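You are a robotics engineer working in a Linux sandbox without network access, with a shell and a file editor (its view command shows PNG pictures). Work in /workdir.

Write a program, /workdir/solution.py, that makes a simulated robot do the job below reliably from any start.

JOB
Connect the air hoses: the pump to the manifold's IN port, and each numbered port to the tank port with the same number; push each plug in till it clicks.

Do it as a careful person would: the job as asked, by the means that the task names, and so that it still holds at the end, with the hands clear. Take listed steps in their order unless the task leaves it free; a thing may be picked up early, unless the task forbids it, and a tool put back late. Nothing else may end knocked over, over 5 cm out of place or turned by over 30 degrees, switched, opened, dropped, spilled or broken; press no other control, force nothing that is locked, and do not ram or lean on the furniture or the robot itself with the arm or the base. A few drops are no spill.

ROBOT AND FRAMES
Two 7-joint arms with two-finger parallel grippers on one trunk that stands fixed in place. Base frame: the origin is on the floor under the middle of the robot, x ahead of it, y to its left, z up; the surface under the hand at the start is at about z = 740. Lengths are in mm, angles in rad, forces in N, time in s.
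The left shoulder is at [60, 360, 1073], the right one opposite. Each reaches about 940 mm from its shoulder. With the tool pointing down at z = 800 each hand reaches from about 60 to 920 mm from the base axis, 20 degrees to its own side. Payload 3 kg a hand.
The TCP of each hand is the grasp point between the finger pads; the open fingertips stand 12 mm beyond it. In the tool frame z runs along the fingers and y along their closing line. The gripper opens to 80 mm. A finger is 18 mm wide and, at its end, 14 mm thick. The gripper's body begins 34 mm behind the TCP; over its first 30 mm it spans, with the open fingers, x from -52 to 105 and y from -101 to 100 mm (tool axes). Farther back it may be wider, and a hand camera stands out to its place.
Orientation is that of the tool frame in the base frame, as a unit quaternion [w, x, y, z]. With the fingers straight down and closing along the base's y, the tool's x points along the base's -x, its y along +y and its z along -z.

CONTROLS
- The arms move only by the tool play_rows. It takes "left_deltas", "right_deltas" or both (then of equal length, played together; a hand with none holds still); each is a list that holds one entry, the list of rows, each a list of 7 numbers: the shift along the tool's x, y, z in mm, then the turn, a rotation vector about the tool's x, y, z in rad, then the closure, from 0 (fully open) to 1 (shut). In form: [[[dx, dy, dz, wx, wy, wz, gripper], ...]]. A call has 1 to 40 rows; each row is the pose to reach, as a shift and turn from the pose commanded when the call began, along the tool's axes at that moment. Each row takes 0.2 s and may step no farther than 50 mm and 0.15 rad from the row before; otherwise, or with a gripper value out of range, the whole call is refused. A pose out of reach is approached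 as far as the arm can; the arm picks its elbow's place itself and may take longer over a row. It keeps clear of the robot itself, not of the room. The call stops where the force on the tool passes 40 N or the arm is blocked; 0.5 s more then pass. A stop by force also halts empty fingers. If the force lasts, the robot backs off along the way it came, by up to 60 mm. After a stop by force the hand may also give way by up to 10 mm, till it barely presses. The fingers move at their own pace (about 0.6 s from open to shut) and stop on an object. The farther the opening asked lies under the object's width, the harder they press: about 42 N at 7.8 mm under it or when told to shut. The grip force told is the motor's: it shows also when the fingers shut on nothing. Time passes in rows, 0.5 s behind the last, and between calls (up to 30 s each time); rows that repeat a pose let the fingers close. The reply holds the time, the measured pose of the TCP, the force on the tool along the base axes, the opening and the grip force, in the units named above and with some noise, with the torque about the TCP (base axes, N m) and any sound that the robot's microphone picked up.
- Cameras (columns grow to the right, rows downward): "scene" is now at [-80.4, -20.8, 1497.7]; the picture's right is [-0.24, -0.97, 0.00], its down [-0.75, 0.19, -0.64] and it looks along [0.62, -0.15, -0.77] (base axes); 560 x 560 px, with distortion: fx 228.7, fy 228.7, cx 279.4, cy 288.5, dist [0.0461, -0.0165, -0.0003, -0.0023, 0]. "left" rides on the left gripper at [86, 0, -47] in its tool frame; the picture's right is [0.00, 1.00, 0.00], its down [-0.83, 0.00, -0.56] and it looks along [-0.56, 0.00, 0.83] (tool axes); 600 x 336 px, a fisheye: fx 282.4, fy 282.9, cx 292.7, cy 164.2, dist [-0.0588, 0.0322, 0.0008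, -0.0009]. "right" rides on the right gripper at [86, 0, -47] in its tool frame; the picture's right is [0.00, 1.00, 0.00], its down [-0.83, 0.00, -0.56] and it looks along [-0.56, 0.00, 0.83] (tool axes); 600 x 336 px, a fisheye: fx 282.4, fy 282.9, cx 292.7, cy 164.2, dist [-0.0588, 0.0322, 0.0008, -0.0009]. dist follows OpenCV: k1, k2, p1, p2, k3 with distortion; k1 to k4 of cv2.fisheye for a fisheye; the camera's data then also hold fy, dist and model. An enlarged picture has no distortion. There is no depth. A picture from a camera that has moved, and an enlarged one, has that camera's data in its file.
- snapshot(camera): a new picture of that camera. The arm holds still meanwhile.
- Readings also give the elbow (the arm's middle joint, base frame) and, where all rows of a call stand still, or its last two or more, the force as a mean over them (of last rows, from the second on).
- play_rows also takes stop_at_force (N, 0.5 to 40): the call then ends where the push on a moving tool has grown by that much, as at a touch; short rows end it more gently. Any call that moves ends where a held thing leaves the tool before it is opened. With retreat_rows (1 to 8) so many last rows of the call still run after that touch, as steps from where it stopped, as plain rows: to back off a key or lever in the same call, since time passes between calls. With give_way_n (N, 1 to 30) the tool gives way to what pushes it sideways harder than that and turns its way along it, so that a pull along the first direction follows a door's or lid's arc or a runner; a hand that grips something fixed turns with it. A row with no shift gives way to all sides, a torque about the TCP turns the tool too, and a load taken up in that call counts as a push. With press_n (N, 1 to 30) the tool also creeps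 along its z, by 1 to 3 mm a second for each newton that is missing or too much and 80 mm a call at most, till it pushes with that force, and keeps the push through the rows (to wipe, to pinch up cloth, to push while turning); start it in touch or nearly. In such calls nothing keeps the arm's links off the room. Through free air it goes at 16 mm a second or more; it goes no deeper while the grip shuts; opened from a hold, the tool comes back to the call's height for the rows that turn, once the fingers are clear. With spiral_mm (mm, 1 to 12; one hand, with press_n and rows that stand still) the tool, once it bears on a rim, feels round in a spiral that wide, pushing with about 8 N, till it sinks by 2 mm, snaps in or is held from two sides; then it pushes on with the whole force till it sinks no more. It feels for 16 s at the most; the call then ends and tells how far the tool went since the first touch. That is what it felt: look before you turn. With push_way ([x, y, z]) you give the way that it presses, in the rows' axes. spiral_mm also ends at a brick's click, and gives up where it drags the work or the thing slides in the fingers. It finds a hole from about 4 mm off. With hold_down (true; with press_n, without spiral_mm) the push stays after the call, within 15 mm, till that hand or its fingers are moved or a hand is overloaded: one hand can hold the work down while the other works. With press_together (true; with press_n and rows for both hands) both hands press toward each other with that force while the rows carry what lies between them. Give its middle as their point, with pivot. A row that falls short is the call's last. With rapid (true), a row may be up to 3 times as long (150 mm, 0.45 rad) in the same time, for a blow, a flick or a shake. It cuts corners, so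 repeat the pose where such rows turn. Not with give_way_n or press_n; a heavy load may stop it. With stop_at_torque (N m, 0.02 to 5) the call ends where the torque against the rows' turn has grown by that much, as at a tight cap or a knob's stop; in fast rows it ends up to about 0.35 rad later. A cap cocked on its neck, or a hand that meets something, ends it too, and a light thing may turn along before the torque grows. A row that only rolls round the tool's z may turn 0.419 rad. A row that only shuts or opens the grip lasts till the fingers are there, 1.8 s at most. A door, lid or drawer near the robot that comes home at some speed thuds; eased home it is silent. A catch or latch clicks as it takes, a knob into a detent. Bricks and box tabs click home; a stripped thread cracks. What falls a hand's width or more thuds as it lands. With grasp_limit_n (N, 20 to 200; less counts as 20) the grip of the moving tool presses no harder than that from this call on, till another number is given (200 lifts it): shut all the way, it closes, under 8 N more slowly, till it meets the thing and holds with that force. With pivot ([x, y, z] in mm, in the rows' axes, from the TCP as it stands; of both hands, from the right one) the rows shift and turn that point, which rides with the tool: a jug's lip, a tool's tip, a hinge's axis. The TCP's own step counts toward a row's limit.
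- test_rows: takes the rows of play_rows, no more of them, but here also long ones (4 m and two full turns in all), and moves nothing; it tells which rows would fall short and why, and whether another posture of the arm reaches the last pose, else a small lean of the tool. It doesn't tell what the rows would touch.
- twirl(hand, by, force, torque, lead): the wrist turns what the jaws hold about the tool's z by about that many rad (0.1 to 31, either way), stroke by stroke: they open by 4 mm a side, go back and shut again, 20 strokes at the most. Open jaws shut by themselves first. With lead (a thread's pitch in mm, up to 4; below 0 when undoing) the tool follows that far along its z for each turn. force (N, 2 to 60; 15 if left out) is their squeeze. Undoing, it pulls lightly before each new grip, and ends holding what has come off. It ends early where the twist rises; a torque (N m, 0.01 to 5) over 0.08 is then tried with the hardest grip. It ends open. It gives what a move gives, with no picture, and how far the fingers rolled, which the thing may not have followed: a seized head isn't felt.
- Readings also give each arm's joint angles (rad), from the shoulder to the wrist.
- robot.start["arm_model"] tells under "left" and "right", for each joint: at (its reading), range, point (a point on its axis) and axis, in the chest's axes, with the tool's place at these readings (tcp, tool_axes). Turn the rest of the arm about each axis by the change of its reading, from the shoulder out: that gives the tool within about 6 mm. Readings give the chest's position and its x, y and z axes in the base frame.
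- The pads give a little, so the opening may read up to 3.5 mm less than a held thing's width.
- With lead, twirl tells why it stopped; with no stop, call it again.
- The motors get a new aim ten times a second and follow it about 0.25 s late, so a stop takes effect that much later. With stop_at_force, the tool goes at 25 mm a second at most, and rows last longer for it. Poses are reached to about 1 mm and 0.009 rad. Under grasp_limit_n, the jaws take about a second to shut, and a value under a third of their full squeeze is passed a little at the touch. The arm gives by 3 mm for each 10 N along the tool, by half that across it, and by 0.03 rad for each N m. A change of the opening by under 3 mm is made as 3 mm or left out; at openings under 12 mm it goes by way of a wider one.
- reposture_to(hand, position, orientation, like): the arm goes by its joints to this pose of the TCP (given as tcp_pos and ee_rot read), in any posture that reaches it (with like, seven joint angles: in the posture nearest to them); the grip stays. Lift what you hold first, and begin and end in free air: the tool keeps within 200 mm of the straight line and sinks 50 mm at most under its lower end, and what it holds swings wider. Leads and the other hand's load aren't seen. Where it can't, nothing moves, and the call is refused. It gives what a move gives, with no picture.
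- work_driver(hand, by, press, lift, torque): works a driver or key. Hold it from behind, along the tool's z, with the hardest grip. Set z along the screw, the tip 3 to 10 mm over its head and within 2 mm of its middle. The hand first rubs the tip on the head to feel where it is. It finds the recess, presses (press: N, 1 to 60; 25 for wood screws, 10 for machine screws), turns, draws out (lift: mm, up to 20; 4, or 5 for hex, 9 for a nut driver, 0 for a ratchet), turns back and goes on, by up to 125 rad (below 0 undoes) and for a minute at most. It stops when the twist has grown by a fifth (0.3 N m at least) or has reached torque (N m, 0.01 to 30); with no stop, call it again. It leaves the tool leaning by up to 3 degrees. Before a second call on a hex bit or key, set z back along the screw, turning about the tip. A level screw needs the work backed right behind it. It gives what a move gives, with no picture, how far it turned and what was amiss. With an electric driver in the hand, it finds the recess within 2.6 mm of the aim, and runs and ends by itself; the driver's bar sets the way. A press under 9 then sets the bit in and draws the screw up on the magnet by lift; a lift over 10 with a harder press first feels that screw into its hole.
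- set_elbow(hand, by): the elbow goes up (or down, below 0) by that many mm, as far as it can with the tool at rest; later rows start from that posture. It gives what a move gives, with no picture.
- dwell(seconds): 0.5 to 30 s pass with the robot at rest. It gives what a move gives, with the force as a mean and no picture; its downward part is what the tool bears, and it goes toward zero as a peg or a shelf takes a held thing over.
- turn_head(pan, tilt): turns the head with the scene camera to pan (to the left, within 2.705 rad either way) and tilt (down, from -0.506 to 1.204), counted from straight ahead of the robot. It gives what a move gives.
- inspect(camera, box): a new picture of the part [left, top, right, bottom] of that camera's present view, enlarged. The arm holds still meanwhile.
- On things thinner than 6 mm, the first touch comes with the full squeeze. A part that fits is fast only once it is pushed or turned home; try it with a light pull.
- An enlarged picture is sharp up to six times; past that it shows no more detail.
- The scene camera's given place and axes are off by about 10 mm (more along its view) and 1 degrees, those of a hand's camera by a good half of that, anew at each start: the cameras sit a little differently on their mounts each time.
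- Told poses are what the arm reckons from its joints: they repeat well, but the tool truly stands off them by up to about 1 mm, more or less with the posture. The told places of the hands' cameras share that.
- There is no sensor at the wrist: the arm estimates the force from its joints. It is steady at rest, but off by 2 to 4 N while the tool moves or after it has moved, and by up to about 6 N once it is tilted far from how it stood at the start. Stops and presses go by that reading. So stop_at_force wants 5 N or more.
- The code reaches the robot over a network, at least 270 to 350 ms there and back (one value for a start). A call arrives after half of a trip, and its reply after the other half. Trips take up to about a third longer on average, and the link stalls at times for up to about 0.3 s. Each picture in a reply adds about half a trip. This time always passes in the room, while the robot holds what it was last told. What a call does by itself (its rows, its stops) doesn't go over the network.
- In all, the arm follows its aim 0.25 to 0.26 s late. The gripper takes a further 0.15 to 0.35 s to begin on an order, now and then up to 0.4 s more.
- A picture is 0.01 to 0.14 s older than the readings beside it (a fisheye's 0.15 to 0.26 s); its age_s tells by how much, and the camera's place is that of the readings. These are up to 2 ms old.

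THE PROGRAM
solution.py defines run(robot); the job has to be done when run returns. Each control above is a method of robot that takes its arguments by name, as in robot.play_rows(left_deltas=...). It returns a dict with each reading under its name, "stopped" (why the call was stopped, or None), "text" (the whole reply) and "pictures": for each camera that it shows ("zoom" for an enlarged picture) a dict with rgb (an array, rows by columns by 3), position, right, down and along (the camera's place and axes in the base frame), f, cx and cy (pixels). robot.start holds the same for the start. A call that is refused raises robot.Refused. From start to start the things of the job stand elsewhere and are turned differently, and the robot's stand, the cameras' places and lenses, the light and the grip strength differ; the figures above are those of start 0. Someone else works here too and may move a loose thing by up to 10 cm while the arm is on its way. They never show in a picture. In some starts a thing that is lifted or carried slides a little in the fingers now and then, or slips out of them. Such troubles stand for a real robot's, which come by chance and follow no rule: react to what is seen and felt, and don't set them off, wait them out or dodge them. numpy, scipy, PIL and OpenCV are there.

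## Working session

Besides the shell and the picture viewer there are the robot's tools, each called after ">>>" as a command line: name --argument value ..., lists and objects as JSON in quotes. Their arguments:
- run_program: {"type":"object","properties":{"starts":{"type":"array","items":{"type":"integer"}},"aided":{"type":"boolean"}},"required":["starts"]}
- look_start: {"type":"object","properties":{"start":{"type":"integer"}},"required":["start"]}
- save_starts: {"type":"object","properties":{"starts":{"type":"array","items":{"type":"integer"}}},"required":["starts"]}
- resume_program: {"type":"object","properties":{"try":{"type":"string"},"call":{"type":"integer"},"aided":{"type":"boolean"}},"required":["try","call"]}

Start 0 reads:
t: 0.0
left_tcp_pos: [406.3, 57.9, 1070.7]
left_ee_rot: [0.0, 0.0, 1.0, 0.0]
left_wrist_force: [0.0, 0.0, 0.0]
left_moment: [0.0, 0.0, 0.0]
left_finger_gap: 80.1
left_finger_force: 0.1
left_joint angles: [0.553, -0.264, 0.155, 2.358, 0.047, 1.044, 0.681]
left_elbow: [50.0, 351.0, 1399.1]
right_tcp_pos: [483.7, -397.7, 1042.4]
right_ee_rot: [0.0, -0.001, 1.0, 0.0]
right_wrist_force: [0.0, 0.0, 0.0]
right_moment: [0.0, 0.0, 0.0]
right_finger_gap: 80.1
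right_finger_force: 0.1
right_joint angles: [-0.093, -0.335, 0.002, 2.508, 0.0, 0.97, -0.091]
right_elbow: [34.3, -356.9, 1399.0]
chest position: [-0.0, 0.1, 1072.9]
chest axes: [[1.0, 0.0004, 0.0], [-0.0004, 1.0, 0.0], [0.0, 0.0, 1.0]]
head pan, tilt: [-0.244, 0.881]
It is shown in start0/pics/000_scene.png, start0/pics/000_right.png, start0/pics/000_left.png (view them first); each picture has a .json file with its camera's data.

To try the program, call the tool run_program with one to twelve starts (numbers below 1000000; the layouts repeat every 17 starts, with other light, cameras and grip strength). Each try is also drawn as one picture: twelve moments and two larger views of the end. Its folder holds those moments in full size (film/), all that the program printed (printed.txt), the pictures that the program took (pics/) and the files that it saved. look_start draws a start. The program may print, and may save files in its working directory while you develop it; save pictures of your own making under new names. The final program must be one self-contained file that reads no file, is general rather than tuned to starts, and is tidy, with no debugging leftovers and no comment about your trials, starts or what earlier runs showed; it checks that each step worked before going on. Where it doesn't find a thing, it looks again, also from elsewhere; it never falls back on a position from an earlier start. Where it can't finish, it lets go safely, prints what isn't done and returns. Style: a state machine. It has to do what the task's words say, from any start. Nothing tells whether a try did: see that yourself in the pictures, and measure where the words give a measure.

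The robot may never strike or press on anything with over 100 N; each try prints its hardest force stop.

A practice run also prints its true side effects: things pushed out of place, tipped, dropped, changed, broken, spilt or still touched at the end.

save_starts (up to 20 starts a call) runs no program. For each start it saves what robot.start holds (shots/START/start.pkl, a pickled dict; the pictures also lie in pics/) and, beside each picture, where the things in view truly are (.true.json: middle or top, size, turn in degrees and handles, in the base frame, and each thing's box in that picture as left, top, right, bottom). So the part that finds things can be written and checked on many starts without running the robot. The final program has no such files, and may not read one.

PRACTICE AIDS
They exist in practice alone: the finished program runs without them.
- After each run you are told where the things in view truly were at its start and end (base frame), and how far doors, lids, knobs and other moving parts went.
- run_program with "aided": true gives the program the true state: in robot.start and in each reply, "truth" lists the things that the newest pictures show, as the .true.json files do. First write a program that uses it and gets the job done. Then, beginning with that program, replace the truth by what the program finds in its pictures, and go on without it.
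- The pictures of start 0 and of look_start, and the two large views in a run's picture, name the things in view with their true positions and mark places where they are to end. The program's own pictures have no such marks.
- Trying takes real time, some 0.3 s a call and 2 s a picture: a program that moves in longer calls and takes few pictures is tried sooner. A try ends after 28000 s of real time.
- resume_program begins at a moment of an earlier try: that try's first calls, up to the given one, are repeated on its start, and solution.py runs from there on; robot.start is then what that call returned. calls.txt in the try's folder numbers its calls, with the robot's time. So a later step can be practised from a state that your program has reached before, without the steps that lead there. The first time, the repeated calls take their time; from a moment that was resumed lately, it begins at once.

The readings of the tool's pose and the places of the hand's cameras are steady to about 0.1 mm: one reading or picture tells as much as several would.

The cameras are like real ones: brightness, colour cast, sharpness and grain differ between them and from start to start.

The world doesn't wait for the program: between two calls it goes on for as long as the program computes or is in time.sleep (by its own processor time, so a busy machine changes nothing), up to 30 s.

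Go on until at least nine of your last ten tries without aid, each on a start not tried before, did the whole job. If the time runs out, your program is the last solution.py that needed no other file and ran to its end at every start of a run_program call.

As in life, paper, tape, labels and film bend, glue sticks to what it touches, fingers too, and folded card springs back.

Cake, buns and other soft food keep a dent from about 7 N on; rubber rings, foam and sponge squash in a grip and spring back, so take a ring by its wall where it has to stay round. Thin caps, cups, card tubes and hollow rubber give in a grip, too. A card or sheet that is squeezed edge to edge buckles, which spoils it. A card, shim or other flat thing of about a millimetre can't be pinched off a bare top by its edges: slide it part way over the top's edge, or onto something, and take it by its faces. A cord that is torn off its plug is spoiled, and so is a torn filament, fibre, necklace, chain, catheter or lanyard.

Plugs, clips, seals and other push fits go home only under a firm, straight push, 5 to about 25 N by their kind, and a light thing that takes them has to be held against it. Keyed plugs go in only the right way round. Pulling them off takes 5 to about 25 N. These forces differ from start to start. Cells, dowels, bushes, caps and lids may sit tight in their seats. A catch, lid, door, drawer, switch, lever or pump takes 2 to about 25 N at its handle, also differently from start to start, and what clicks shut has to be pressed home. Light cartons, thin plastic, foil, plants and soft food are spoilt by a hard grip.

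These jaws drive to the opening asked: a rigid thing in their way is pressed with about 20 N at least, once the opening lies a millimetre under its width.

```bash
cd /workdir; ls -laR . | head -50; for f in start0/pics/*.json; do echo $f; cat $f; echo; done; nproc; free -g; python3 -V; pip list 2>/dev/null
```

```text
.:
total 16
drwxr-xr-x  4 agent agent 4096 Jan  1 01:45 .
drwxr-xr-x 22 root  root  4096 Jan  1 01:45 ..
drwxr-xr-x  2 agent agent 4096 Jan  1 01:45 pics
drwxr-xr-x  3 agent agent 4096 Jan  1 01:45 start0

./pics:
total 8
drwxr-xr-x 2 agent agent 4096 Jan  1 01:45 .
drwxr-xr-x 4 agent agent 4096 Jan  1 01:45 ..

./start0:
total 12
drwxr-xr-x 3 agent agent 4096 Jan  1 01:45 .
drwxr-xr-x 4 agent agent 4096 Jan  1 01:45 ..
drwxr-xr-x 2 agent agent 4096 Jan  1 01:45 pics

./start0/pics:
total 964
drwxr-xr-x 2 agent agent   4096 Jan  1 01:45 .
drwxr-xr-x 3 agent agent   4096 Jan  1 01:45 ..
-rw-r--r-- 1 agent agent    270 Jan  1  1970 000_left.json
-rw-r--r-- 1 agent agent 238251 Jan  1  1970 000_left.png
-rw-r--r-- 1 agent agent    271 Jan  1  1970 000_right.json
-rw-r--r-- 1 agent agent 300364 Jan  1  1970 000_right.png
-rw-r--r-- 1 agent agent    277 Jan  1  1970 000_scene.json
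-rw-r--r-- 1 agent agent 420146 Jan  1  1970 000_scene.png
start0/pics/000_left.json
{"position": [320.4, 57.5, 1116.7], "right": [-0.0002, 1.0, 0.0009], "down": [0.8268, -0.0002, 0.5625], "along": [0.5625, 0.0008, -0.8268], "f": 282.4, "cx": 292.7, "cy": 164.2, "fy": 282.9, "dist": [-0.0588, 0.0322, 0.0008, -0.0009], "model": "fisheye", "age_s": 0.253}
start0/pics/000_right.json
{"position": [397.2, -398.8, 1091.1], "right": [-0.0015, 1.0, 0.0009], "down": [0.8268, 0.0007, 0.5624], "along": [0.5624, 0.0016, -0.8268], "f": 282.4, "cx": 292.7, "cy": 164.2, "fy": 282.9, "dist": [-0.0588, 0.0322, 0.0008, -0.0009], "model": "fisheye", "age_s": 0.175}
start0/pics/000_scene.json
{"position": [-80.4, -20.8, 1497.7], "right": [-0.2415, -0.9704, 0.0], "down": [-0.7491, 0.1864, -0.6357], "along": [0.6169, -0.1535, -0.7719], "f": 228.7, "cx": 279.4, "cy": 288.5, "fy": 228.7, "dist": [0.0461, -0.0165, -0.0003, -0.0023, 0], "model": "radial", "age_s": 0.031}
2
               total        used        free      shared  buff/cache   available
Mem:               3           0           3           0           0           3
Swap:              0           0           0
Python 3.13.15
```

View /workdir/start0/pics/000_scene.png

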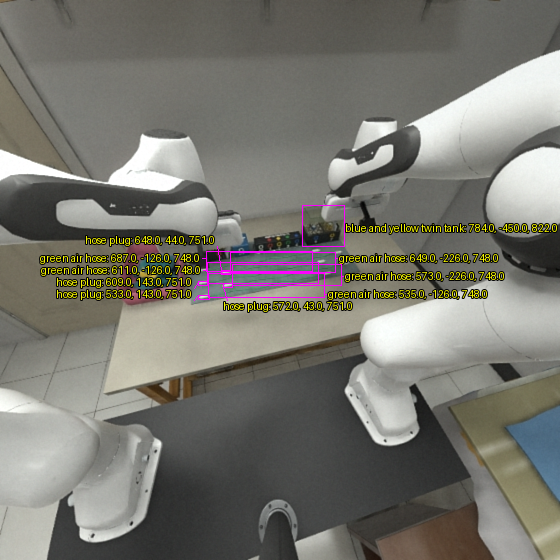

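View /workdir/start0/pics/000_right.png

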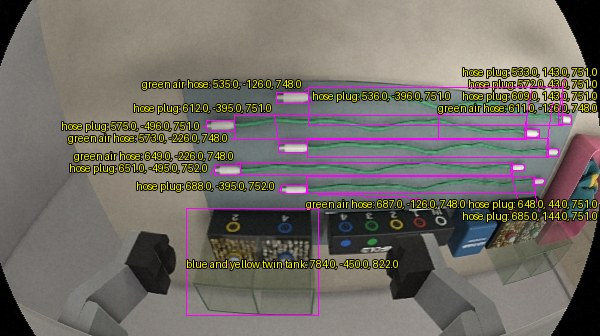

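View /workdir/start0/pics/000_left.png

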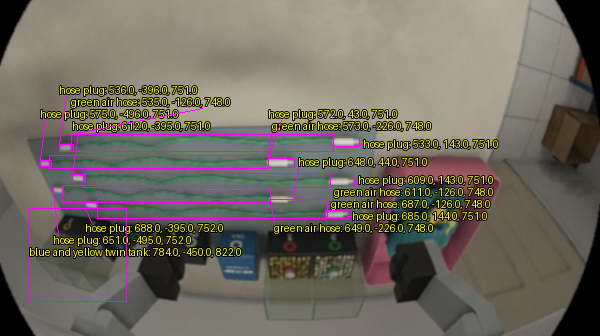

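>>> save_starts --starts '[0,1,2,3,4,5,6,7,8,9,10,11,12,13,14,15,16]'

```text
shots/0: start.pkl, pics/000_scene.true.json, pics/000_right.true.json, pics/000_left.true.json
shots/1: start.pkl, pics/000_scene.true.json, pics/000_right.true.json, pics/000_left.true.json
shots/2: start.pkl, pics/000_scene.true.json, pics/000_right.true.json, pics/000_left.true.json
shots/3: start.pkl, pics/000_scene.true.json, pics/000_right.true.json, pics/000_left.true.json
shots/4: start.pkl, pics/000_scene.true.json, pics/000_right.true.json, pics/000_left.true.json
shots/5: start.pkl, pics/000_scene.true.json, pics/000_right.true.json, pics/000_left.true.json
shots/6: start.pkl, pics/000_scene.true.json, pics/000_right.true.json, pics/000_left.true.json
shots/7: start.pkl, pics/000_scene.true.json, pics/000_right.true.json, pics/000_left.true.json
shots/8: start.pkl, pics/000_scene.true.json, pics/000_right.true.json, pics/000_left.true.json
shots/9: start.pkl, pics/000_scene.true.json, pics/000_right.true.json, pics/000_left.true.json
shots/10: start.pkl, pics/000_scene.true.json, pics/000_right.true.json, pics/000_left.true.json
shots/11: start.pkl, pics/000_scene.true.json, pics/000_right.true.json, pics/000_left.true.json
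shots/12: start.pkl, pics/000_scene.true.json, pics/000_right.true.json, pics/000_left.true.json
shots/13: start.pkl, pics/000_scene.true.json, pics/000_right.true.json, pics/000_left.true.json
shots/14: start.pkl, pics/000_scene.true.json, pics/000_right.true.json, pics/000_left.true.json
shots/15: start.pkl, pics/000_scene.true.json, pics/000_right.true.json, pics/000_left.true.json
shots/16: start.pkl, pics/000_scene.true.json, pics/000_right.true.json, pics/000_left.true.json
```

>>> look_start --start 1

```text
t: 0.0
left_tcp_pos: [595.4, 105.5, 1062.3]
left_ee_rot: [0.001, 0.001, 1.0, 0.0]
left_wrist_force: [0.0, 0.0, 0.0]
left_moment: [0.0, 0.0, 0.0]
left_finger_gap: 80.0
left_finger_force: 0.1
left_joint angles: [0.354, 0.141, 0.094, 1.913, -0.016, 1.087, 0.452]
left_elbow: [175.1, 309.0, 1374.0]
right_tcp_pos: [556.6, -388.3, 1099.3]
right_ee_rot: [0.0, 0.0, 1.0, 0.0]
right_wrist_force: [0.0, 0.0, 0.0]
right_moment: [0.0, 0.0, 0.0]
right_finger_gap: 80.0
right_finger_force: 0.1
right_joint angles: [-0.063, -0.171, 0.005, 2.19, 0.0, 1.122, -0.058]
right_elbow: [87.1, -361.1, 1398.1]
chest position: [-0.2, 0.1, 1073.2]
chest axes: [[1.0, 0.0, 0.0], [0.0, 1.0, 0.0], [0.0, 0.0, 1.0]]
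head pan, tilt: [-0.229, 0.915]
pictures: runs/002_start1/pics/000_scene.png, runs/002_start1/pics/000_right.png, runs/002_start1/pics/000_left.png
```

```bash
cd /workdir; ls -R shots/0 runs; for f in shots/0/pics/*.true.json; do echo $f; cat $f; echo; done; python3 -c "
import pickle
d=pickle.load(open('shots/0/start.pkl','rb'))
for k,v in d.items():
    if k=='pictures':
        for c,p in v.items(): print(c,{a:(b if a!='rgb' else b.shape) for a,b in p.items()})
    else: print(k,repr(v))
"; python3 -c "
import cv2,numpy,scipy,PIL;print(cv2.__version__,numpy.__version__,scipy.__version__,PIL.__version__)
try:
    import matplotlib; print('mpl')
except Exception as e: print(e)"; which gcc g++ cc
```

```text
runs:
002_start1

runs/002_start1:
pics

runs/002_start1/pics:
000_left.json
000_left.png
000_right.json
000_right.png
000_scene.json
000_scene.png

shots/0:
pics
start.pkl

shots/0/pics:
000_left.json
000_left.png
000_left.true.json
000_right.json
000_right.png
000_right.true.json
000_scene.json
000_scene.png
000_scene.true.json
shots/0/pics/000_left.true.json
{"time_s": 0.0, "things": [{"name": "green air hose", "centre": [687.0, -126.0, 748.0], "corners": [[685.0, 124.0, 751.0], [688.0, -376.0, 751.0], [688.0, -376.0, 751.0], [685.0, 124.0, 751.0]], "top_z": 751.0, "box": [97, 199, 327, 218]}, {"name": "hose plug", "centre": [685.0, 144.0, 751.0], "size": [13.0, 13.0, 40.0], "yaw": -164.0, "tilt": 90, "foot_top_z": [745.0, 758.0], "box": [325, 210, 348, 218]}, {"name": "hose plug", "centre": [688.0, -395.0, 752.0], "size": [13.0, 13.0, 40.0], "yaw": -32.0, "tilt": 90, "foot_top_z": [745.0, 758.0], "box": [85, 201, 97, 208]}, {"name": "green air hose", "centre": [649.0, -226.0, 748.0], "corners": [[648.0, 24.0, 751.0], [651.0, -476.0, 751.0], [651.0, -476.0, 751.0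], [648.0, 24.0, 751.0]], "top_z": 751.0, "box": [62, 185, 270, 202]}, {"name": "hose plug", "centre": [648.0, 44.0, 751.0], "size": [13.0, 13.0, 40.0], "yaw": -164.0, "tilt": 90, "foot_top_z": [745.0, 758.0], "box": [270, 195, 294, 203]}, {"name": "hose plug", "centre": [651.0, -495.0, 752.0], "size": [13.0, 13.0, 40.0], "yaw": -32.0, "tilt": 90, "foot_top_z": [745.0, 758.0], "box": [53, 187, 63, 193]}, {"name": "green air hose", "centre": [611.0, -126.0, 748.0], "corners": [[609.0, 124.0, 751.0], [612.0, -376.0, 751.0], [612.0, -376.0, 751.0], [609.0, 124.0, 751.0]], "top_z": 751.0, "box": [83, 173, 330, 187]}, {"name": "hose plug", "centre": [609.0, 143.0, 751.0], "size": [13.0, 13.0, 40.0], "yaw": -164.0, "tilt": 90, "foot_top_z": [745.0, 758.0], "box": [330, 177, 354, 185]}, {"name": "hose plug", "centre": [612.0, -395.0, 751.0], "size": [13.0, 13.0, 40.0], "yaw": -9.0, "tilt": 90, "foot_top_z": [745.0, 758.0], "box": [72, 174, 85, 181]}, {"name": "green air hose", "centre": [573.0, -226.0, 748.0], "corners": [[572.0, 24.0, 751.0], [575.0, -476.0, 751.0], [575.0, -476.0, 751.0], [572.0, 24.0, 751.0]], "top_z": 751.0, "box": [49, 155, 268, 168]}, {"name": "hose plug", "centre": [572.0, 43.0, 751.0], "size": [13.0, 13.0, 40.0], "yaw": -156.0, "tilt": 90, "foot_top_z": [745.0, 758.0], "box": [268, 158, 294, 167]}, {"name": "hose plug", "centre": [575.0, -496.0, 751.0], "size": [13.0, 13.0, 40.0], "yaw": -9.0, "tilt": 90, "foot_top_z": [745.0, 758.0], "box": [40, 160, 51, 166]}, {"name": "green air hose", "centre": [535.0, -126.0, 748.0], "corners": [[533.0, 124.0, 751.0], [536.0, -377.0, 751.0], [536.0, -377.0, 751.0], [533.0, 124.0, 751.0]], "top_z": 751.0, "box": [71, 134, 333, 151]}, {"name": "hose plug", "centre": [533.0, 143.0, 751.0], "size": [13.0, 13.0, 40.0],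 "yaw": -155.0, "tilt": 90, "foot_top_z": [745.0, 758.0], "box": [333, 137, 359, 146]}, {"name": "hose plug", "centre": [536.0, -396.0, 751.0], "size": [13.0, 13.0, 40.0], "yaw": -9.0, "tilt": 90, "foot_top_z": [745.0, 758.0], "box": [59, 144, 73, 151]}, {"name": "blue and yellow twin tank", "centre": [784.0, -450.0, 822.0], "size": [170.0, 90.0, 155.0], "yaw": -90.0, "tilt": 0, "foot_top_z": [745.0, 900.0], "box": [29, 208, 126, 301]}]}
shots/0/pics/000_right.true.json
{"time_s": 0.0, "things": [{"name": "green air hose", "centre": [687.0, -126.0, 748.0], "corners": [[685.0, 124.0, 751.0], [688.0, -376.0, 751.0], [688.0, -376.0, 751.0], [685.0, 124.0, 751.0]], "top_z": 751.0, "box": [306, 176, 534, 193]}, {"name": "hose plug", "centre": [685.0, 144.0, 751.0], "size": [13.0, 13.0, 40.0], "yaw": -164.0, "tilt": 90, "foot_top_z": [745.0, 758.0], "box": [533, 178, 544, 184]}, {"name": "hose plug", "centre": [688.0, -395.0, 752.0], "size": [13.0, 13.0, 40.0], "yaw": -32.0, "tilt": 90, "foot_top_z": [745.0, 758.0], "box": [281, 185, 307, 193]}, {"name": "green air hose", "centre": [649.0, -226.0, 748.0], "corners": [[648.0, 24.0, 751.0], [651.0, -476.0, 751.0], [651.0, -476.0, 751.0], [648.0, 24.0, 751.0]], "top_z": 751.0, "box": [240, 162, 512, 175]}, {"name": "hose plug", "centre": [648.0, 44.0, 751.0], "size": [13.0, 13.0, 40.0], "yaw": -164.0, "tilt": 90, "foot_top_z": [745.0, 758.0], "box": [510, 164, 524, 170]}, {"name": "hose plug", "centre": [651.0, -495.0, 752.0], "size": [13.0, 13.0, 40.0], "yaw": -32.0, "tilt": 90, "foot_top_z": [745.0, 758.0], "box": [214, 165, 240, 175]}, {"name": "green air hose", "centre": [611.0, -126.0, 748.0], "corners": [[609.0, 124.0, 751.0], [612.0, -376.0, 751.0], [612.0, -376.0, 751.0], [609.0, 124.0, 751.0]], "top_z": 751.0, "box": [307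, 138, 548, 157]}, {"name": "hose plug", "centre": [609.0, 143.0, 751.0], "size": [13.0, 13.0, 40.0], "yaw": -164.0, "tilt": 90, "foot_top_z": [745.0, 758.0], "box": [546, 148, 558, 156]}, {"name": "hose plug", "centre": [612.0, -395.0, 751.0], "size": [13.0, 13.0, 40.0], "yaw": -9.0, "tilt": 90, "foot_top_z": [745.0, 758.0], "box": [278, 143, 307, 152]}, {"name": "green air hose", "centre": [573.0, -226.0, 748.0], "corners": [[572.0, 24.0, 751.0], [575.0, -476.0, 751.0], [575.0, -476.0, 751.0], [572.0, 24.0, 751.0]], "top_z": 751.0, "box": [234, 115, 526, 139]}, {"name": "hose plug", "centre": [572.0, 43.0, 751.0], "size": [13.0, 13.0, 40.0], "yaw": -156.0, "tilt": 90, "foot_top_z": [745.0, 758.0], "box": [524, 129, 539, 137]}, {"name": "hose plug", "centre": [575.0, -496.0, 751.0], "size": [13.0, 13.0, 40.0], "yaw": -9.0, "tilt": 90, "foot_top_z": [745.0, 758.0], "box": [206, 120, 234, 130]}, {"name": "green air hose", "centre": [535.0, -126.0, 748.0], "corners": [[533.0, 124.0, 751.0], [536.0, -377.0, 751.0], [536.0, -377.0, 751.0], [533.0, 124.0, 751.0]], "top_z": 751.0, "box": [308, 87, 562, 125]}, {"name": "hose plug", "centre": [533.0, 143.0, 751.0], "size": [13.0, 13.0, 40.0], "yaw": -155.0, "tilt": 90, "foot_top_z": [745.0, 758.0], "box": [558, 115, 571, 124]}, {"name": "hose plug", "centre": [536.0, -396.0, 751.0], "size": [13.0, 13.0, 40.0], "yaw": -9.0, "tilt": 90, "foot_top_z": [745.0, 758.0], "box": [276, 92, 308, 103]}, {"name": "blue and yellow twin tank", "centre": [784.0, -450.0, 822.0], "size": [170.0, 90.0, 155.0], "yaw": -90.0, "tilt": 0, "foot_top_z": [745.0, 900.0], "box": [186, 208, 318, 315]}]}
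shots/0/pics/000_scene.true.json
{"time_s": 0.0, "things": [{"name": "green air hose", "centre": [687.0, -126.0, 748.0], "corners": [[685.0, 124.0, 751.0], [688.0, -376.0, 751.0], [688.0, -376.0, 751.0], [685.0, 124.0, 751.0]], "top_z": 751.0, "box": [206, 251, 312, 271]}, {"name": "hose plug", "centre": [685.0, 144.0, 751.0], "size": [13.0, 13.0, 40.0], "yaw": -164.0, "tilt": 90, "foot_top_z": [745.0, 758.0]}, {"name": "hose plug", "centre": [688.0, -395.0, 752.0], "size": [13.0, 13.0, 40.0], "yaw": -32.0, "tilt": 90, "foot_top_z": [745.0, 758.0]}, {"name": "green air hose", "centre": [649.0, -226.0, 748.0], "corners": [[648.0, 24.0, 751.0], [651.0, -476.0, 751.0], [651.0, -476.0, 751.0], [648.0, 24.0, 751.0]], "top_z": 751.0, "box": [230, 252, 335, 272]}, {"name": "hose plug", "centre": [648.0, 44.0, 751.0], "size": [13.0, 13.0, 40.0], "yaw": -164.0, "tilt": 90, "foot_top_z": [745.0, 758.0], "box": [221, 270, 230, 274]}, {"name": "hose plug", "centre": [651.0, -495.0, 752.0], "size": [13.0, 13.0, 40.0], "yaw": -32.0, "tilt": 90, "foot_top_z": [745.0, 758.0]}, {"name": "green air hose", "centre": [611.0, -126.0, 748.0], "corners": [[609.0, 124.0, 751.0], [612.0, -376.0, 751.0], [612.0, -376.0, 751.0], [609.0, 124.0, 751.0]], "top_z": 751.0, "box": [207, 262, 318, 283]}, {"name": "hose plug", "centre": [609.0, 143.0, 751.0], "size": [13.0, 13.0, 40.0], "yaw": -164.0, "tilt": 90, "foot_top_z": [745.0, 758.0], "box": [198, 281, 207, 285]}, {"name": "hose plug", "centre": [612.0, -395.0, 751.0], "size": [13.0, 13.0, 40.0], "yaw": -9.0, "tilt": 90, "foot_top_z": [745.0, 758.0]}, {"name": "green air hose", "centre": [573.0, -226.0, 748.0], "corners": [[572.0, 24.0, 751.0], [575.0, -476.0, 751.0], [575.0, -476.0, 751.0], [572.0, 24.0, 751.0]], "top_z": 751.0, "box": [232, 264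, 341, 285]}, {"name": "hose plug", "centre": [572.0, 43.0, 751.0], "size": [13.0, 13.0, 40.0], "yaw": -156.0, "tilt": 90, "foot_top_z": [745.0, 758.0], "box": [223, 283, 232, 287]}, {"name": "hose plug", "centre": [575.0, -496.0, 751.0], "size": [13.0, 13.0, 40.0], "yaw": -9.0, "tilt": 90, "foot_top_z": [745.0, 758.0]}, {"name": "green air hose", "centre": [535.0, -126.0, 748.0], "corners": [[533.0, 124.0, 751.0], [536.0, -377.0, 751.0], [536.0, -377.0, 751.0], [533.0, 124.0, 751.0]], "top_z": 751.0, "box": [208, 273, 324, 297]}, {"name": "hose plug", "centre": [533.0, 143.0, 751.0], "size": [13.0, 13.0, 40.0], "yaw": -155.0, "tilt": 90, "foot_top_z": [745.0, 758.0], "box": [198, 295, 209, 299]}, {"name": "hose plug", "centre": [536.0, -396.0, 751.0], "size": [13.0, 13.0, 40.0], "yaw": -9.0, "tilt": 90, "foot_top_z": [745.0, 758.0]}, {"name": "blue and yellow twin tank", "centre": [784.0, -450.0, 822.0], "size": [170.0, 90.0, 155.0], "yaw": -90.0, "tilt": 0, "foot_top_z": [745.0, 900.0], "box": [302, 205, 344, 246]}]}
stopped None
text 't: 0.0\nleft_tcp_pos: [406.3, 57.9, 1070.7]\nleft_ee_rot: [0.0, 0.0, 1.0, 0.0]\nleft_wrist_force: [0.0, 0.0, 0.0]\nleft_moment: [0.0, 0.0, 0.0]\nleft_finger_gap: 80.1\nleft_finger_force: 0.1\nleft_joint angles: [0.553, -0.264, 0.155, 2.358, 0.047, 1.044, 0.681]\nleft_elbow: [50.0, 351.0, 1399.1]\nright_tcp_pos: [483.7, -397.7, 1042.4]\nright_ee_rot: [0.0, -0.001, 1.0, 0.0]\nright_wrist_force: [0.0, 0.0, 0.0]\nright_moment: [0.0, 0.0, 0.0]\nright_finger_gap: 80.1\nright_finger_force: 0.1\nright_joint angles: [-0.093, -0.335, 0.002, 2.508, 0.0, 0.97, -0.091]\nright_elbow: [34.3, -356.9, 1399.0]\nchest position: [-0.0, 0.1, 1072.9]\nchest axes: [[1.0, 0.0004, 0.0], [-0.0004, 1.0, 0.0], [0.0, 0.0, 1.0]]\nhead pan, tilt: [-0.244, 0.881]'
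t 0.0
left_tcp_pos [406.3, 57.9, 1070.7]
left_ee_rot [0.0, 0.0, 1.0, 0.0]
left_wrist_force [0.0, 0.0, 0.0]
left_moment [0.0, 0.0, 0.0]
left_finger_gap 80.1
left_finger_force 0.1
left_joint angles [0.553, -0.264, 0.155, 2.358, 0.047, 1.044, 0.681]
left_elbow [50.0, 351.0, 1399.1]
right_tcp_pos [483.7, -397.7, 1042.4]
right_ee_rot [0.0, -0.001, 1.0, 0.0]
right_wrist_force [0.0, 0.0, 0.0]
right_moment [0.0, 0.0, 0.0]
right_finger_gap 80.1
right_finger_force 0.1
right_joint angles [-0.093, -0.335, 0.002, 2.508, 0.0, 0.97, -0.091]
right_elbow [34.3, -356.9, 1399.0]
chest position [-0.0, 0.1, 1072.9]
chest axes [[1.0, 0.0004, 0.0], [-0.0004, 1.0, 0.0], [0.0, 0.0, 1.0]]
head pan, tilt [-0.244, 0.881]
scene {'position': array([ -80.4,  -20.8, 1497.7]), 'right': array([-0.2415, -0.9704,  0.    ]), 'down': array([-0.7491,  0.1864, -0.6357]), 'along': array([ 0.6169, -0.1535, -0.7719]), 'f': 228.7, 'cx': 279.4, 'cy': 288.5, 'fy': 228.7, 'dist': array([ 0.0461, -0.0165, -0.0003, -0.0023,  0.    ]), 'model': 'radial', 'age_s': 0.031, 'rgb': (560, 560, 3)}
right {'position': array([ 397.2, -398.8, 1091.1]), 'right': array([-1.5e-03,  1.0e+00,  9.0e-04]), 'down': array([8.268e-01, 7.000e-04, 5.624e-01]), 'along': array([ 0.5624,  0.0016, -0.8268]), 'f': 282.4, 'cx': 292.7, 'cy': 164.2, 'fy': 282.9, 'dist': array([-0.0588,  0.0322,  0.0008, -0.0009]), 'model': 'fisheye', 'age_s': 0.175, 'rgb': (336, 600, 3)}
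left {'position': array([ 320.4,   57.5, 1116.7]), 'right': array([-2.e-04,  1.e+00,  9.e-04]), 'down': array([ 8.268e-01, -2.000e-04,  5.625e-01]), 'along': array([ 5.625e-01,  8.000e-04, -8.268e-01]), 'f': 282.4, 'cx': 292.7, 'cy': 164.2, 'fy': 282.9, 'dist': array([-0.0588,  0.0322,  0.0008, -0.0009]), 'model': 'fisheye', 'age_s': 0.253, 'rgb': (336, 600, 3)}
arm_model {'left': {'at': [0.55397, -0.26354, 0.15533, 2.35881, 0.0466, 1.04336, 0.68068], 'range': [[-2.86234, 2.86234], [-1.72788, 1.72788], [-2.86234, 2.86234], [0.10472, 3.03687], [-2.86234, 2.86234], [-0.57596, 3.12414], [-3.64774, 2.07694]], 'point': [[60.0, 360.0, 0.0], [60.0, 360.0, 0.0], [-10.0, 403.3, 305.1], [50.2, 351.0, 326.3], [338.0, 113.1, 204.4], [338.0, 113.1, 204.4], [406.4, 57.7, 97.4]], 'axis': [[0.0, 0.0, -1.0], [0.5261, 0.8504, 0.0], [0.2215, -0.137, -0.9655], [0.6468, 0.7616, 0.0403], [-0.6717, 0.5439, 0.503], [0.6292, 0.7772, 0.0], [-0.0003, 0.0003, 1.0]], 'slides': [False, False, False, False, False, False, False], 'tcp': [406.4, 57.7, -2.6], 'tool_axes': [[-1.0, -0.0001, -0.0003], [-0.0001, 1.0, -0.0003], [0.0003, -0.0003, -1.0]]}, 'right': {'at': [-0.09163, -0.33563, 0.00209, 2.50769, 0.00017, 0.96953, -0.09093], 'range': [[-2.86234, 2.86234], [-1.72788, 1.72788], [-2.86234, 2.86234], [0.10472, 3.03687], [-2.86234, 2.86234], [-0.57596, 3.12414], [-3.64774, 2.07694]], 'point': [[60.0, -360.0, 0.0], [60.0, -360.0, 0.0], [-43.7, -350.5, 298.4], [33.9, -357.4, 325.5], [395.8, -390.1, 176.4], [395.8, -390.1, 176.4], [483.4, -398.0, 69.4]], 'axis': [[0.0, 0.0, 1.0], [0.0915, 0.9958, 0.0], [-0.328, 0.0302, 0.9442], [0.0896, 0.996, -0.0007], [0.8213, -0.0742, -0.5656], [0.0897, 0.996, -0.0005], [0.0, -0.0005, -1.0]], 'slides': [False, False, False, False, False, False, False], 'tcp': [483.5, -398.1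, -30.6], 'tool_axes': [[-1.0, -0.0011, 0.0], [-0.0011, 1.0, -0.0005], [0.0, -0.0005, -1.0]]}}
4.12.0 2.3.5 1.16.1 12.3.0
No module named 'matplotlib'which: no gcc in (/usr/local/sbin:/usr/local/bin:/usr/sbin:/usr/bin:/sbin:/bin)
which: no g++ in (/usr/local/sbin:/usr/local/bin:/usr/sbin:/usr/bin:/sbin:/bin)
which: no cc in (/usr/local/sbin:/usr/local/bin:/usr/sbin:/usr/bin:/sbin:/bin)
```

View /workdir/runs/002_start1/pics/000_scene.png

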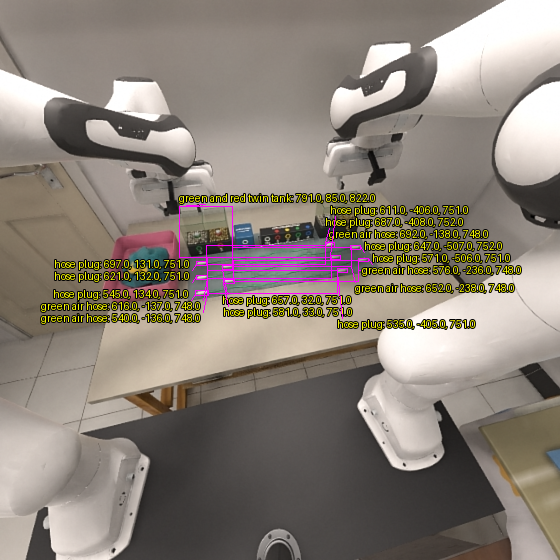

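```bash
cd /workdir; mkdir -p tmp; cat > tmp/mont.py <<'E'
import pickle, numpy as np, cv2, json
ims=[];hs=[]
for s in range(17):
    d=pickle.load(open(f'shots/{s}/start.pkl','rb'))
    p=d['pictures']
    im=p['scene']['rgb'][160:340,90:410]
    im=cv2.resize(im,None,fx=2,fy=2,interpolation=cv2.INTER_CUBIC)
    cv2.putText(im,str(s),(5,25),0,1,(255,0,0),2)
    ims.append(im)
    h=np.hstack([p['right']['rgb'],p['left']['rgb']]).copy(); cv2.putText(h,str(s),(5,25),0,1,(255,0,0),2)
    hs.append(h)
    print(s,d['left_tcp_pos'],d['right_tcp_pos'],d['head pan, tilt'],p['scene']['position'],p['scene']['f'],p['left']['f'],p['right']['f'])
    seen={}
    for c in ['scene','left','right']:
        for t in json.load(open(f'shots/{s}/pics/000_{c}.true.json'))['things']:
            seen[(t['name'],tuple(t['centre']))]=t
    for k,t in seen.items():
        if 'hose' not in k[0]: print('    ',k,t.get('size'),t.get('yaw'),t.get('foot_top_z'), {a:b for a,b in t.items() if a not in ('name','centre','size','yaw','foot_top_z','box','tilt')})
    print('    ',sorted([t['centre'] for k,t in seen.items() if k[0]=='hose plug']))
ims.append(ims[0]*0)
cv2.imwrite('tmp/m0.png',np.vstack([np.hstack(ims[i*3:i*3+3]) for i in range(3)])[...,::-1])
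cv2.imwrite('tmp/m1.png',np.vstack([np.hstack(ims[i*3:i*3+3]) for i in range(3,6)])[...,::-1])
for k in range(5):
    cv2.imwrite(f'tmp/h{k}.png',np.vstack(hs[k*4:k*4+4])[...,::-1])
E
python3 tmp/mont.py
```

```text
0 [406.3, 57.9, 1070.7] [483.7, -397.7, 1042.4] [-0.244, 0.881] [ -80.4  -20.8 1497.7] 228.7 282.4 282.4
     ('blue and yellow twin tank', (784.0, -450.0, 822.0)) [170.0, 90.0, 155.0] -90.0 [745.0, 900.0] {}
     [[533.0, 143.0, 751.0], [536.0, -396.0, 751.0], [572.0, 43.0, 751.0], [575.0, -496.0, 751.0], [609.0, 143.0, 751.0], [612.0, -395.0, 751.0], [648.0, 44.0, 751.0], [651.0, -495.0, 752.0], [685.0, 144.0, 751.0], [688.0, -395.0, 752.0]]
1 [595.4, 105.5, 1062.3] [556.6, -388.3, 1099.3] [-0.229, 0.915] [ -82.3  -19.1 1495. ] 253.2 282.4 282.4
     ('green and red twin tank', (791.0, 85.0, 822.0)) [170.0, 90.0, 155.0] -91.0 [745.0, 900.0] {}
     [[535.0, -405.0, 751.0], [545.0, 134.0, 751.0], [571.0, -506.0, 751.0], [581.0, 33.0, 751.0], [611.0, -406.0, 751.0], [621.0, 132.0, 751.0], [647.0, -507.0, 752.0], [657.0, 32.0, 751.0], [687.0, -408.0, 752.0], [697.0, 131.0, 751.0]]
2 [657.7, 110.4, 1062.9] [535.3, -407.5, 1024.5] [-0.12, 0.888] [ -78.9  -10.4 1497.1] 244.9 282.4 282.4
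     ('green and red twin tank', (822.0, 95.0, 822.0)) [170.0, 90.0, 155.0] -90.0 [745.0, 900.0] {}
     [[575.0, -399.0, 751.0], [575.0, 140.0, 751.0], [613.0, -499.0, 751.0], [613.0, 40.0, 751.0], [651.0, -399.0, 751.0], [651.0, 140.0, 751.0], [689.0, -499.0, 751.0], [689.0, 40.0, 751.0], [727.0, -399.0, 751.0], [727.0, 140.0, 751.0]]
3 [482.9, 48.6, 1008.9] [555.0, -409.6, 1107.1] [-0.103, 0.81] [ -73.9   -9.3 1504.2] 253.1 282.4 282.4
     ('green and red twin tank', (781.0, 91.0, 822.0)) [170.0, 90.0, 155.0] -92.0 [745.0, 900.0] {}
     [[520.0, -396.0, 751.0], [536.0, 143.0, 751.0], [555.0, -497.0, 751.0], [571.0, 42.0, 751.0], [596.0, -398.0, 751.0], [612.0, 140.0, 751.0], [631.0, -499.0, 752.0], [647.0, 39.0, 751.0], [672.0, -400.0, 752.0], [688.0, 138.0, 751.0]]
4 [408.7, 41.2, 1105.1] [518.4, -418.7, 1039.7] [-0.19, 0.771] [ -72.8  -17.5 1507.7] 293.0 282.4 282.4
     ('blue and yellow twin tank', (787.0, -466.0, 822.0)) [170.0, 90.0, 155.0] -89.0 [745.0, 900.0] {}
     [[532.0, 125.0, 751.0], [539.0, -413.0, 751.0], [571.0, 26.0, 751.0], [578.0, -513.0, 751.0], [608.0, 126.0, 751.0], [615.0, -412.0, 751.0], [647.0, 27.0, 751.0], [654.0, -512.0, 752.0], [684.0, 127.0, 751.0], [691.0, -411.0, 752.0]]
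5 [579.0, 100.1, 1078.8] [523.6, -413.2, 1103.9] [-0.112, 0.658] [ -66.2  -11.1 1518.6] 238.0 282.4 282.4
     ('green and red twin tank', (776.0, 96.0, 822.0)) [170.0, 90.0, 155.0] -91.0 [745.0, 900.0] {}
     [[522.0, -394.0, 751.0], [530.0, 144.0, 751.0], [558.0, -495.0, 751.0], [566.0, 44.0, 751.0], [598.0, -395.0, 751.0], [606.0, 143.0, 751.0], [634.0, -496.0, 752.0], [642.0, 43.0, 751.0], [674.0, -396.0, 752.0], [682.0, 142.0, 751.0]]
6 [592.0, 128.6, 1097.6] [502.4, -325.3, 1018.2] [-0.173, 0.749] [ -71.4  -16.3 1509.8] 254.3 282.4 282.4
     ('grey rubber mat', (724.0, -186.0, 742.0)) [740.0, 320.0, 5.0] -90.0 [740.0, 745.0] {}
     [[584.0, -405.0, 751.0], [585.0, 133.0, 751.0], [621.0, -505.0, 751.0], [623.0, 33.0, 751.0], [660.0, -405.0, 751.0], [661.0, 133.0, 751.0], [697.0, -505.0, 752.0], [699.0, 33.0, 751.0], [736.0, -406.0, 752.0], [737.0, 133.0, 751.0]]
7 [591.0, 15.3, 1082.1] [441.4, -369.0, 1108.8] [-0.148, 0.693] [ -68.2  -14.3 1515.1] 263.4 282.4 282.4
     ('green and red twin tank', (789.0, 96.0, 822.0)) [170.0, 90.0, 155.0] -91.0 [745.0, 900.0] {}
     [[532.0, -393.0, 751.0], [543.0, 145.0, 751.0], [568.0, -494.0, 751.0], [579.0, 45.0, 751.0], [608.0, -395.0, 751.0], [619.0, 144.0, 751.0], [644.0, -495.0, 752.0], [655.0, 43.0, 751.0], [684.0, -396.0, 752.0], [695.0, 142.0, 751.0]]
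8 [570.1, 24.7, 1061.8] [493.0, -480.1, 1030.9] [-0.353, 0.887] [ -83.5  -29.7 1497.3] 262.3 282.4 282.4
     ('green and red twin tank', (768.0, 81.0, 822.0)) [170.0, 90.0, 155.0] -88.0 [745.0, 900.0] {}
     [[520.0, 117.0, 751.0], [537.0, -421.0, 751.0], [561.0, 19.0, 751.0], [578.0, -520.0, 751.0], [596.0, 120.0, 751.0], [613.0, -419.0, 751.0], [637.0, 21.0, 751.0], [654.0, -517.0, 752.0], [672.0, 122.0, 751.0], [689.0, -416.0, 752.0]]
9 [645.1, 34.3, 1094.6] [508.7, -410.9, 1060.0] [-0.278, 0.784] [ -75.1  -25.3 1506.2] 253.1 282.4 282.4
     ('green and red twin tank', (826.0, 88.0, 822.0)) [170.0, 90.0, 155.0] -89.0 [745.0, 900.0] {}
     [[578.0, 130.0, 751.0], [584.0, -409.0, 751.0], [618.0, 30.0, 751.0], [623.0, -508.0, 751.0], [654.0, 130.0, 751.0], [660.0, -408.0, 751.0], [694.0, 31.0, 751.0], [699.0, -508.0, 752.0], [730.0, 131.0, 751.0], [736.0, -407.0, 752.0]]
10 [482.4, 46.1, 1007.1] [338.1, -410.6, 1098.0] [-0.218, 0.771] [ -73.5  -20.1 1507.7] 231.6 282.4 282.4
     ('teal t-shirt', (761.0, 229.0, 774.0)) None None None {'corners': [[685.0, 131.0, 763.0], [783.0, 141.0, 818.0], [866.0, 301.0, 746.0], [712.0, 322.0, 745.0]], 'top_z': 844.0, 'own_corners': [[773.0, 197.0, 752.0], [780.0, 223.0, 745.0], [848.0, 288.0, 745.0], [662.0, 202.0, 746.0]], 'lies_open': 0.21, 'neck': [745.0, 273.0, 746.0]}
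     [[582.0, -510.0, 751.0], [584.0, 28.0, 751.0], [619.0, -610.0, 751.0], [621.0, -72.0, 751.0], [658.0, -511.0, 751.0], [660.0, 28.0, 751.0], [695.0, -611.0, 752.0], [697.0, -72.0, 751.0], [734.0, -511.0, 752.0], [736.0, 28.0, 751.0]]
11 [484.9, 16.1, 1082.9] [448.3, -323.9, 1051.3] [-0.122, 0.96] [ -83.8   -9.9 1491.3] 230.9 282.4 282.4
     ('grey rubber mat', (664.0, -190.0, 742.0)) [740.0, 320.0, 5.0] -90.0 [740.0, 745.0] {}
     [[522.0, 128.0, 751.0], [525.0, -410.0, 751.0], [560.0, 29.0, 751.0], [564.0, -510.0, 751.0], [598.0, 129.0, 751.0], [601.0, -410.0, 751.0], [636.0, 29.0, 751.0], [640.0, -509.0, 752.0], [674.0, 129.0, 751.0], [677.0, -409.0, 752.0]]
12 [518.0, 116.1, 1110.0] [434.1, -368.8, 1018.6] [-0.199, 0.853] [ -77.8  -17.4 1500.3] 276.5 282.4 282.4
     ('grey rubber mat', (665.0, -180.0, 742.0)) [740.0, 320.0, 5.0] -90.0 [740.0, 745.0] {}
     [[525.0, -399.0, 751.0], [525.0, 139.0, 751.0], [563.0, -499.0, 751.0], [563.0, 39.0, 751.0], [601.0, -399.0, 751.0], [601.0, 140.0, 751.0], [639.0, -499.0, 751.0], [639.0, 40.0, 751.0], [677.0, -399.0, 751.0], [677.0, 140.0, 751.0]]
13 [407.5, 49.1, 1105.5] [471.9, -416.5, 1017.5] [-0.255, 0.801] [ -75.9  -22.9 1504.9] 232.7 282.4 282.4
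     ('blue and yellow twin tank', (772.0, -455.0, 822.0)) [170.0, 90.0, 155.0] -90.0 [745.0, 900.0] {}
     [[525.0, -399.0, 751.0], [525.0, 139.0, 751.0], [563.0, -499.0, 751.0], [563.0, 39.0, 751.0], [601.0, -399.0, 751.0], [601.0, 139.0, 751.0], [639.0, -499.0, 751.0], [639.0, 39.0, 751.0], [677.0, -399.0, 751.0], [677.0, 139.0, 751.0]]
14 [569.3, 30.1, 1042.8] [547.1, -424.2, 1013.0] [-0.23, 0.651] [ -62.   -23.8 1514.7] 268.4 282.4 282.4
     ('blue and yellow twin tank', (772.0, -455.0, 822.0)) [170.0, 90.0, 155.0] -90.0 [745.0, 900.0] {}
     [[525.0, -399.0, 751.0], [525.0, 139.0, 751.0], [563.0, -499.0, 751.0], [563.0, 39.0, 751.0], [601.0, -399.0, 751.0], [601.0, 140.0, 751.0], [639.0, -499.0, 751.0], [639.0, 40.0, 751.0], [677.0, -399.0, 751.0], [677.0, 140.0, 751.0]]
15 [407.2, 49.7, 1085.3] [466.5, -442.1, 1059.0] [-0.283, 0.878] [ -81.1  -24.1 1498.1] 234.3 282.4 282.4
     ('blue and yellow twin tank', (772.0, -455.0, 822.0)) [170.0, 90.0, 155.0] -90.0 [745.0, 900.0] {}
     [[525.0, -399.0, 751.0], [525.0, 139.0, 751.0], [563.0, -499.0, 751.0], [563.0, 39.0, 751.0], [601.0, -399.0, 751.0], [601.0, 139.0, 751.0], [639.0, -499.0, 751.0], [639.0, 39.0, 751.0], [677.0, -399.0, 751.0], [677.0, 139.0, 751.0]]
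16 [406.7, 54.8, 1054.5] [452.9, -335.5, 1093.0] [-0.113, 0.883] [ -78.5   -9.7 1497.7] 268.6 282.4 282.4
     ('grey rubber mat', (665.0, -180.0, 742.0)) [740.0, 320.0, 5.0] -90.0 [740.0, 745.0] {}
     [[525.0, -399.0, 751.0], [525.0, 139.0, 751.0], [563.0, -499.0, 751.0], [563.0, 39.0, 751.0], [601.0, -399.0, 751.0], [601.0, 140.0, 751.0], [639.0, -499.0, 751.0], [639.0, 40.0, 751.0], [677.0, -399.0, 751.0], [677.0, 140.0, 751.0]]
```

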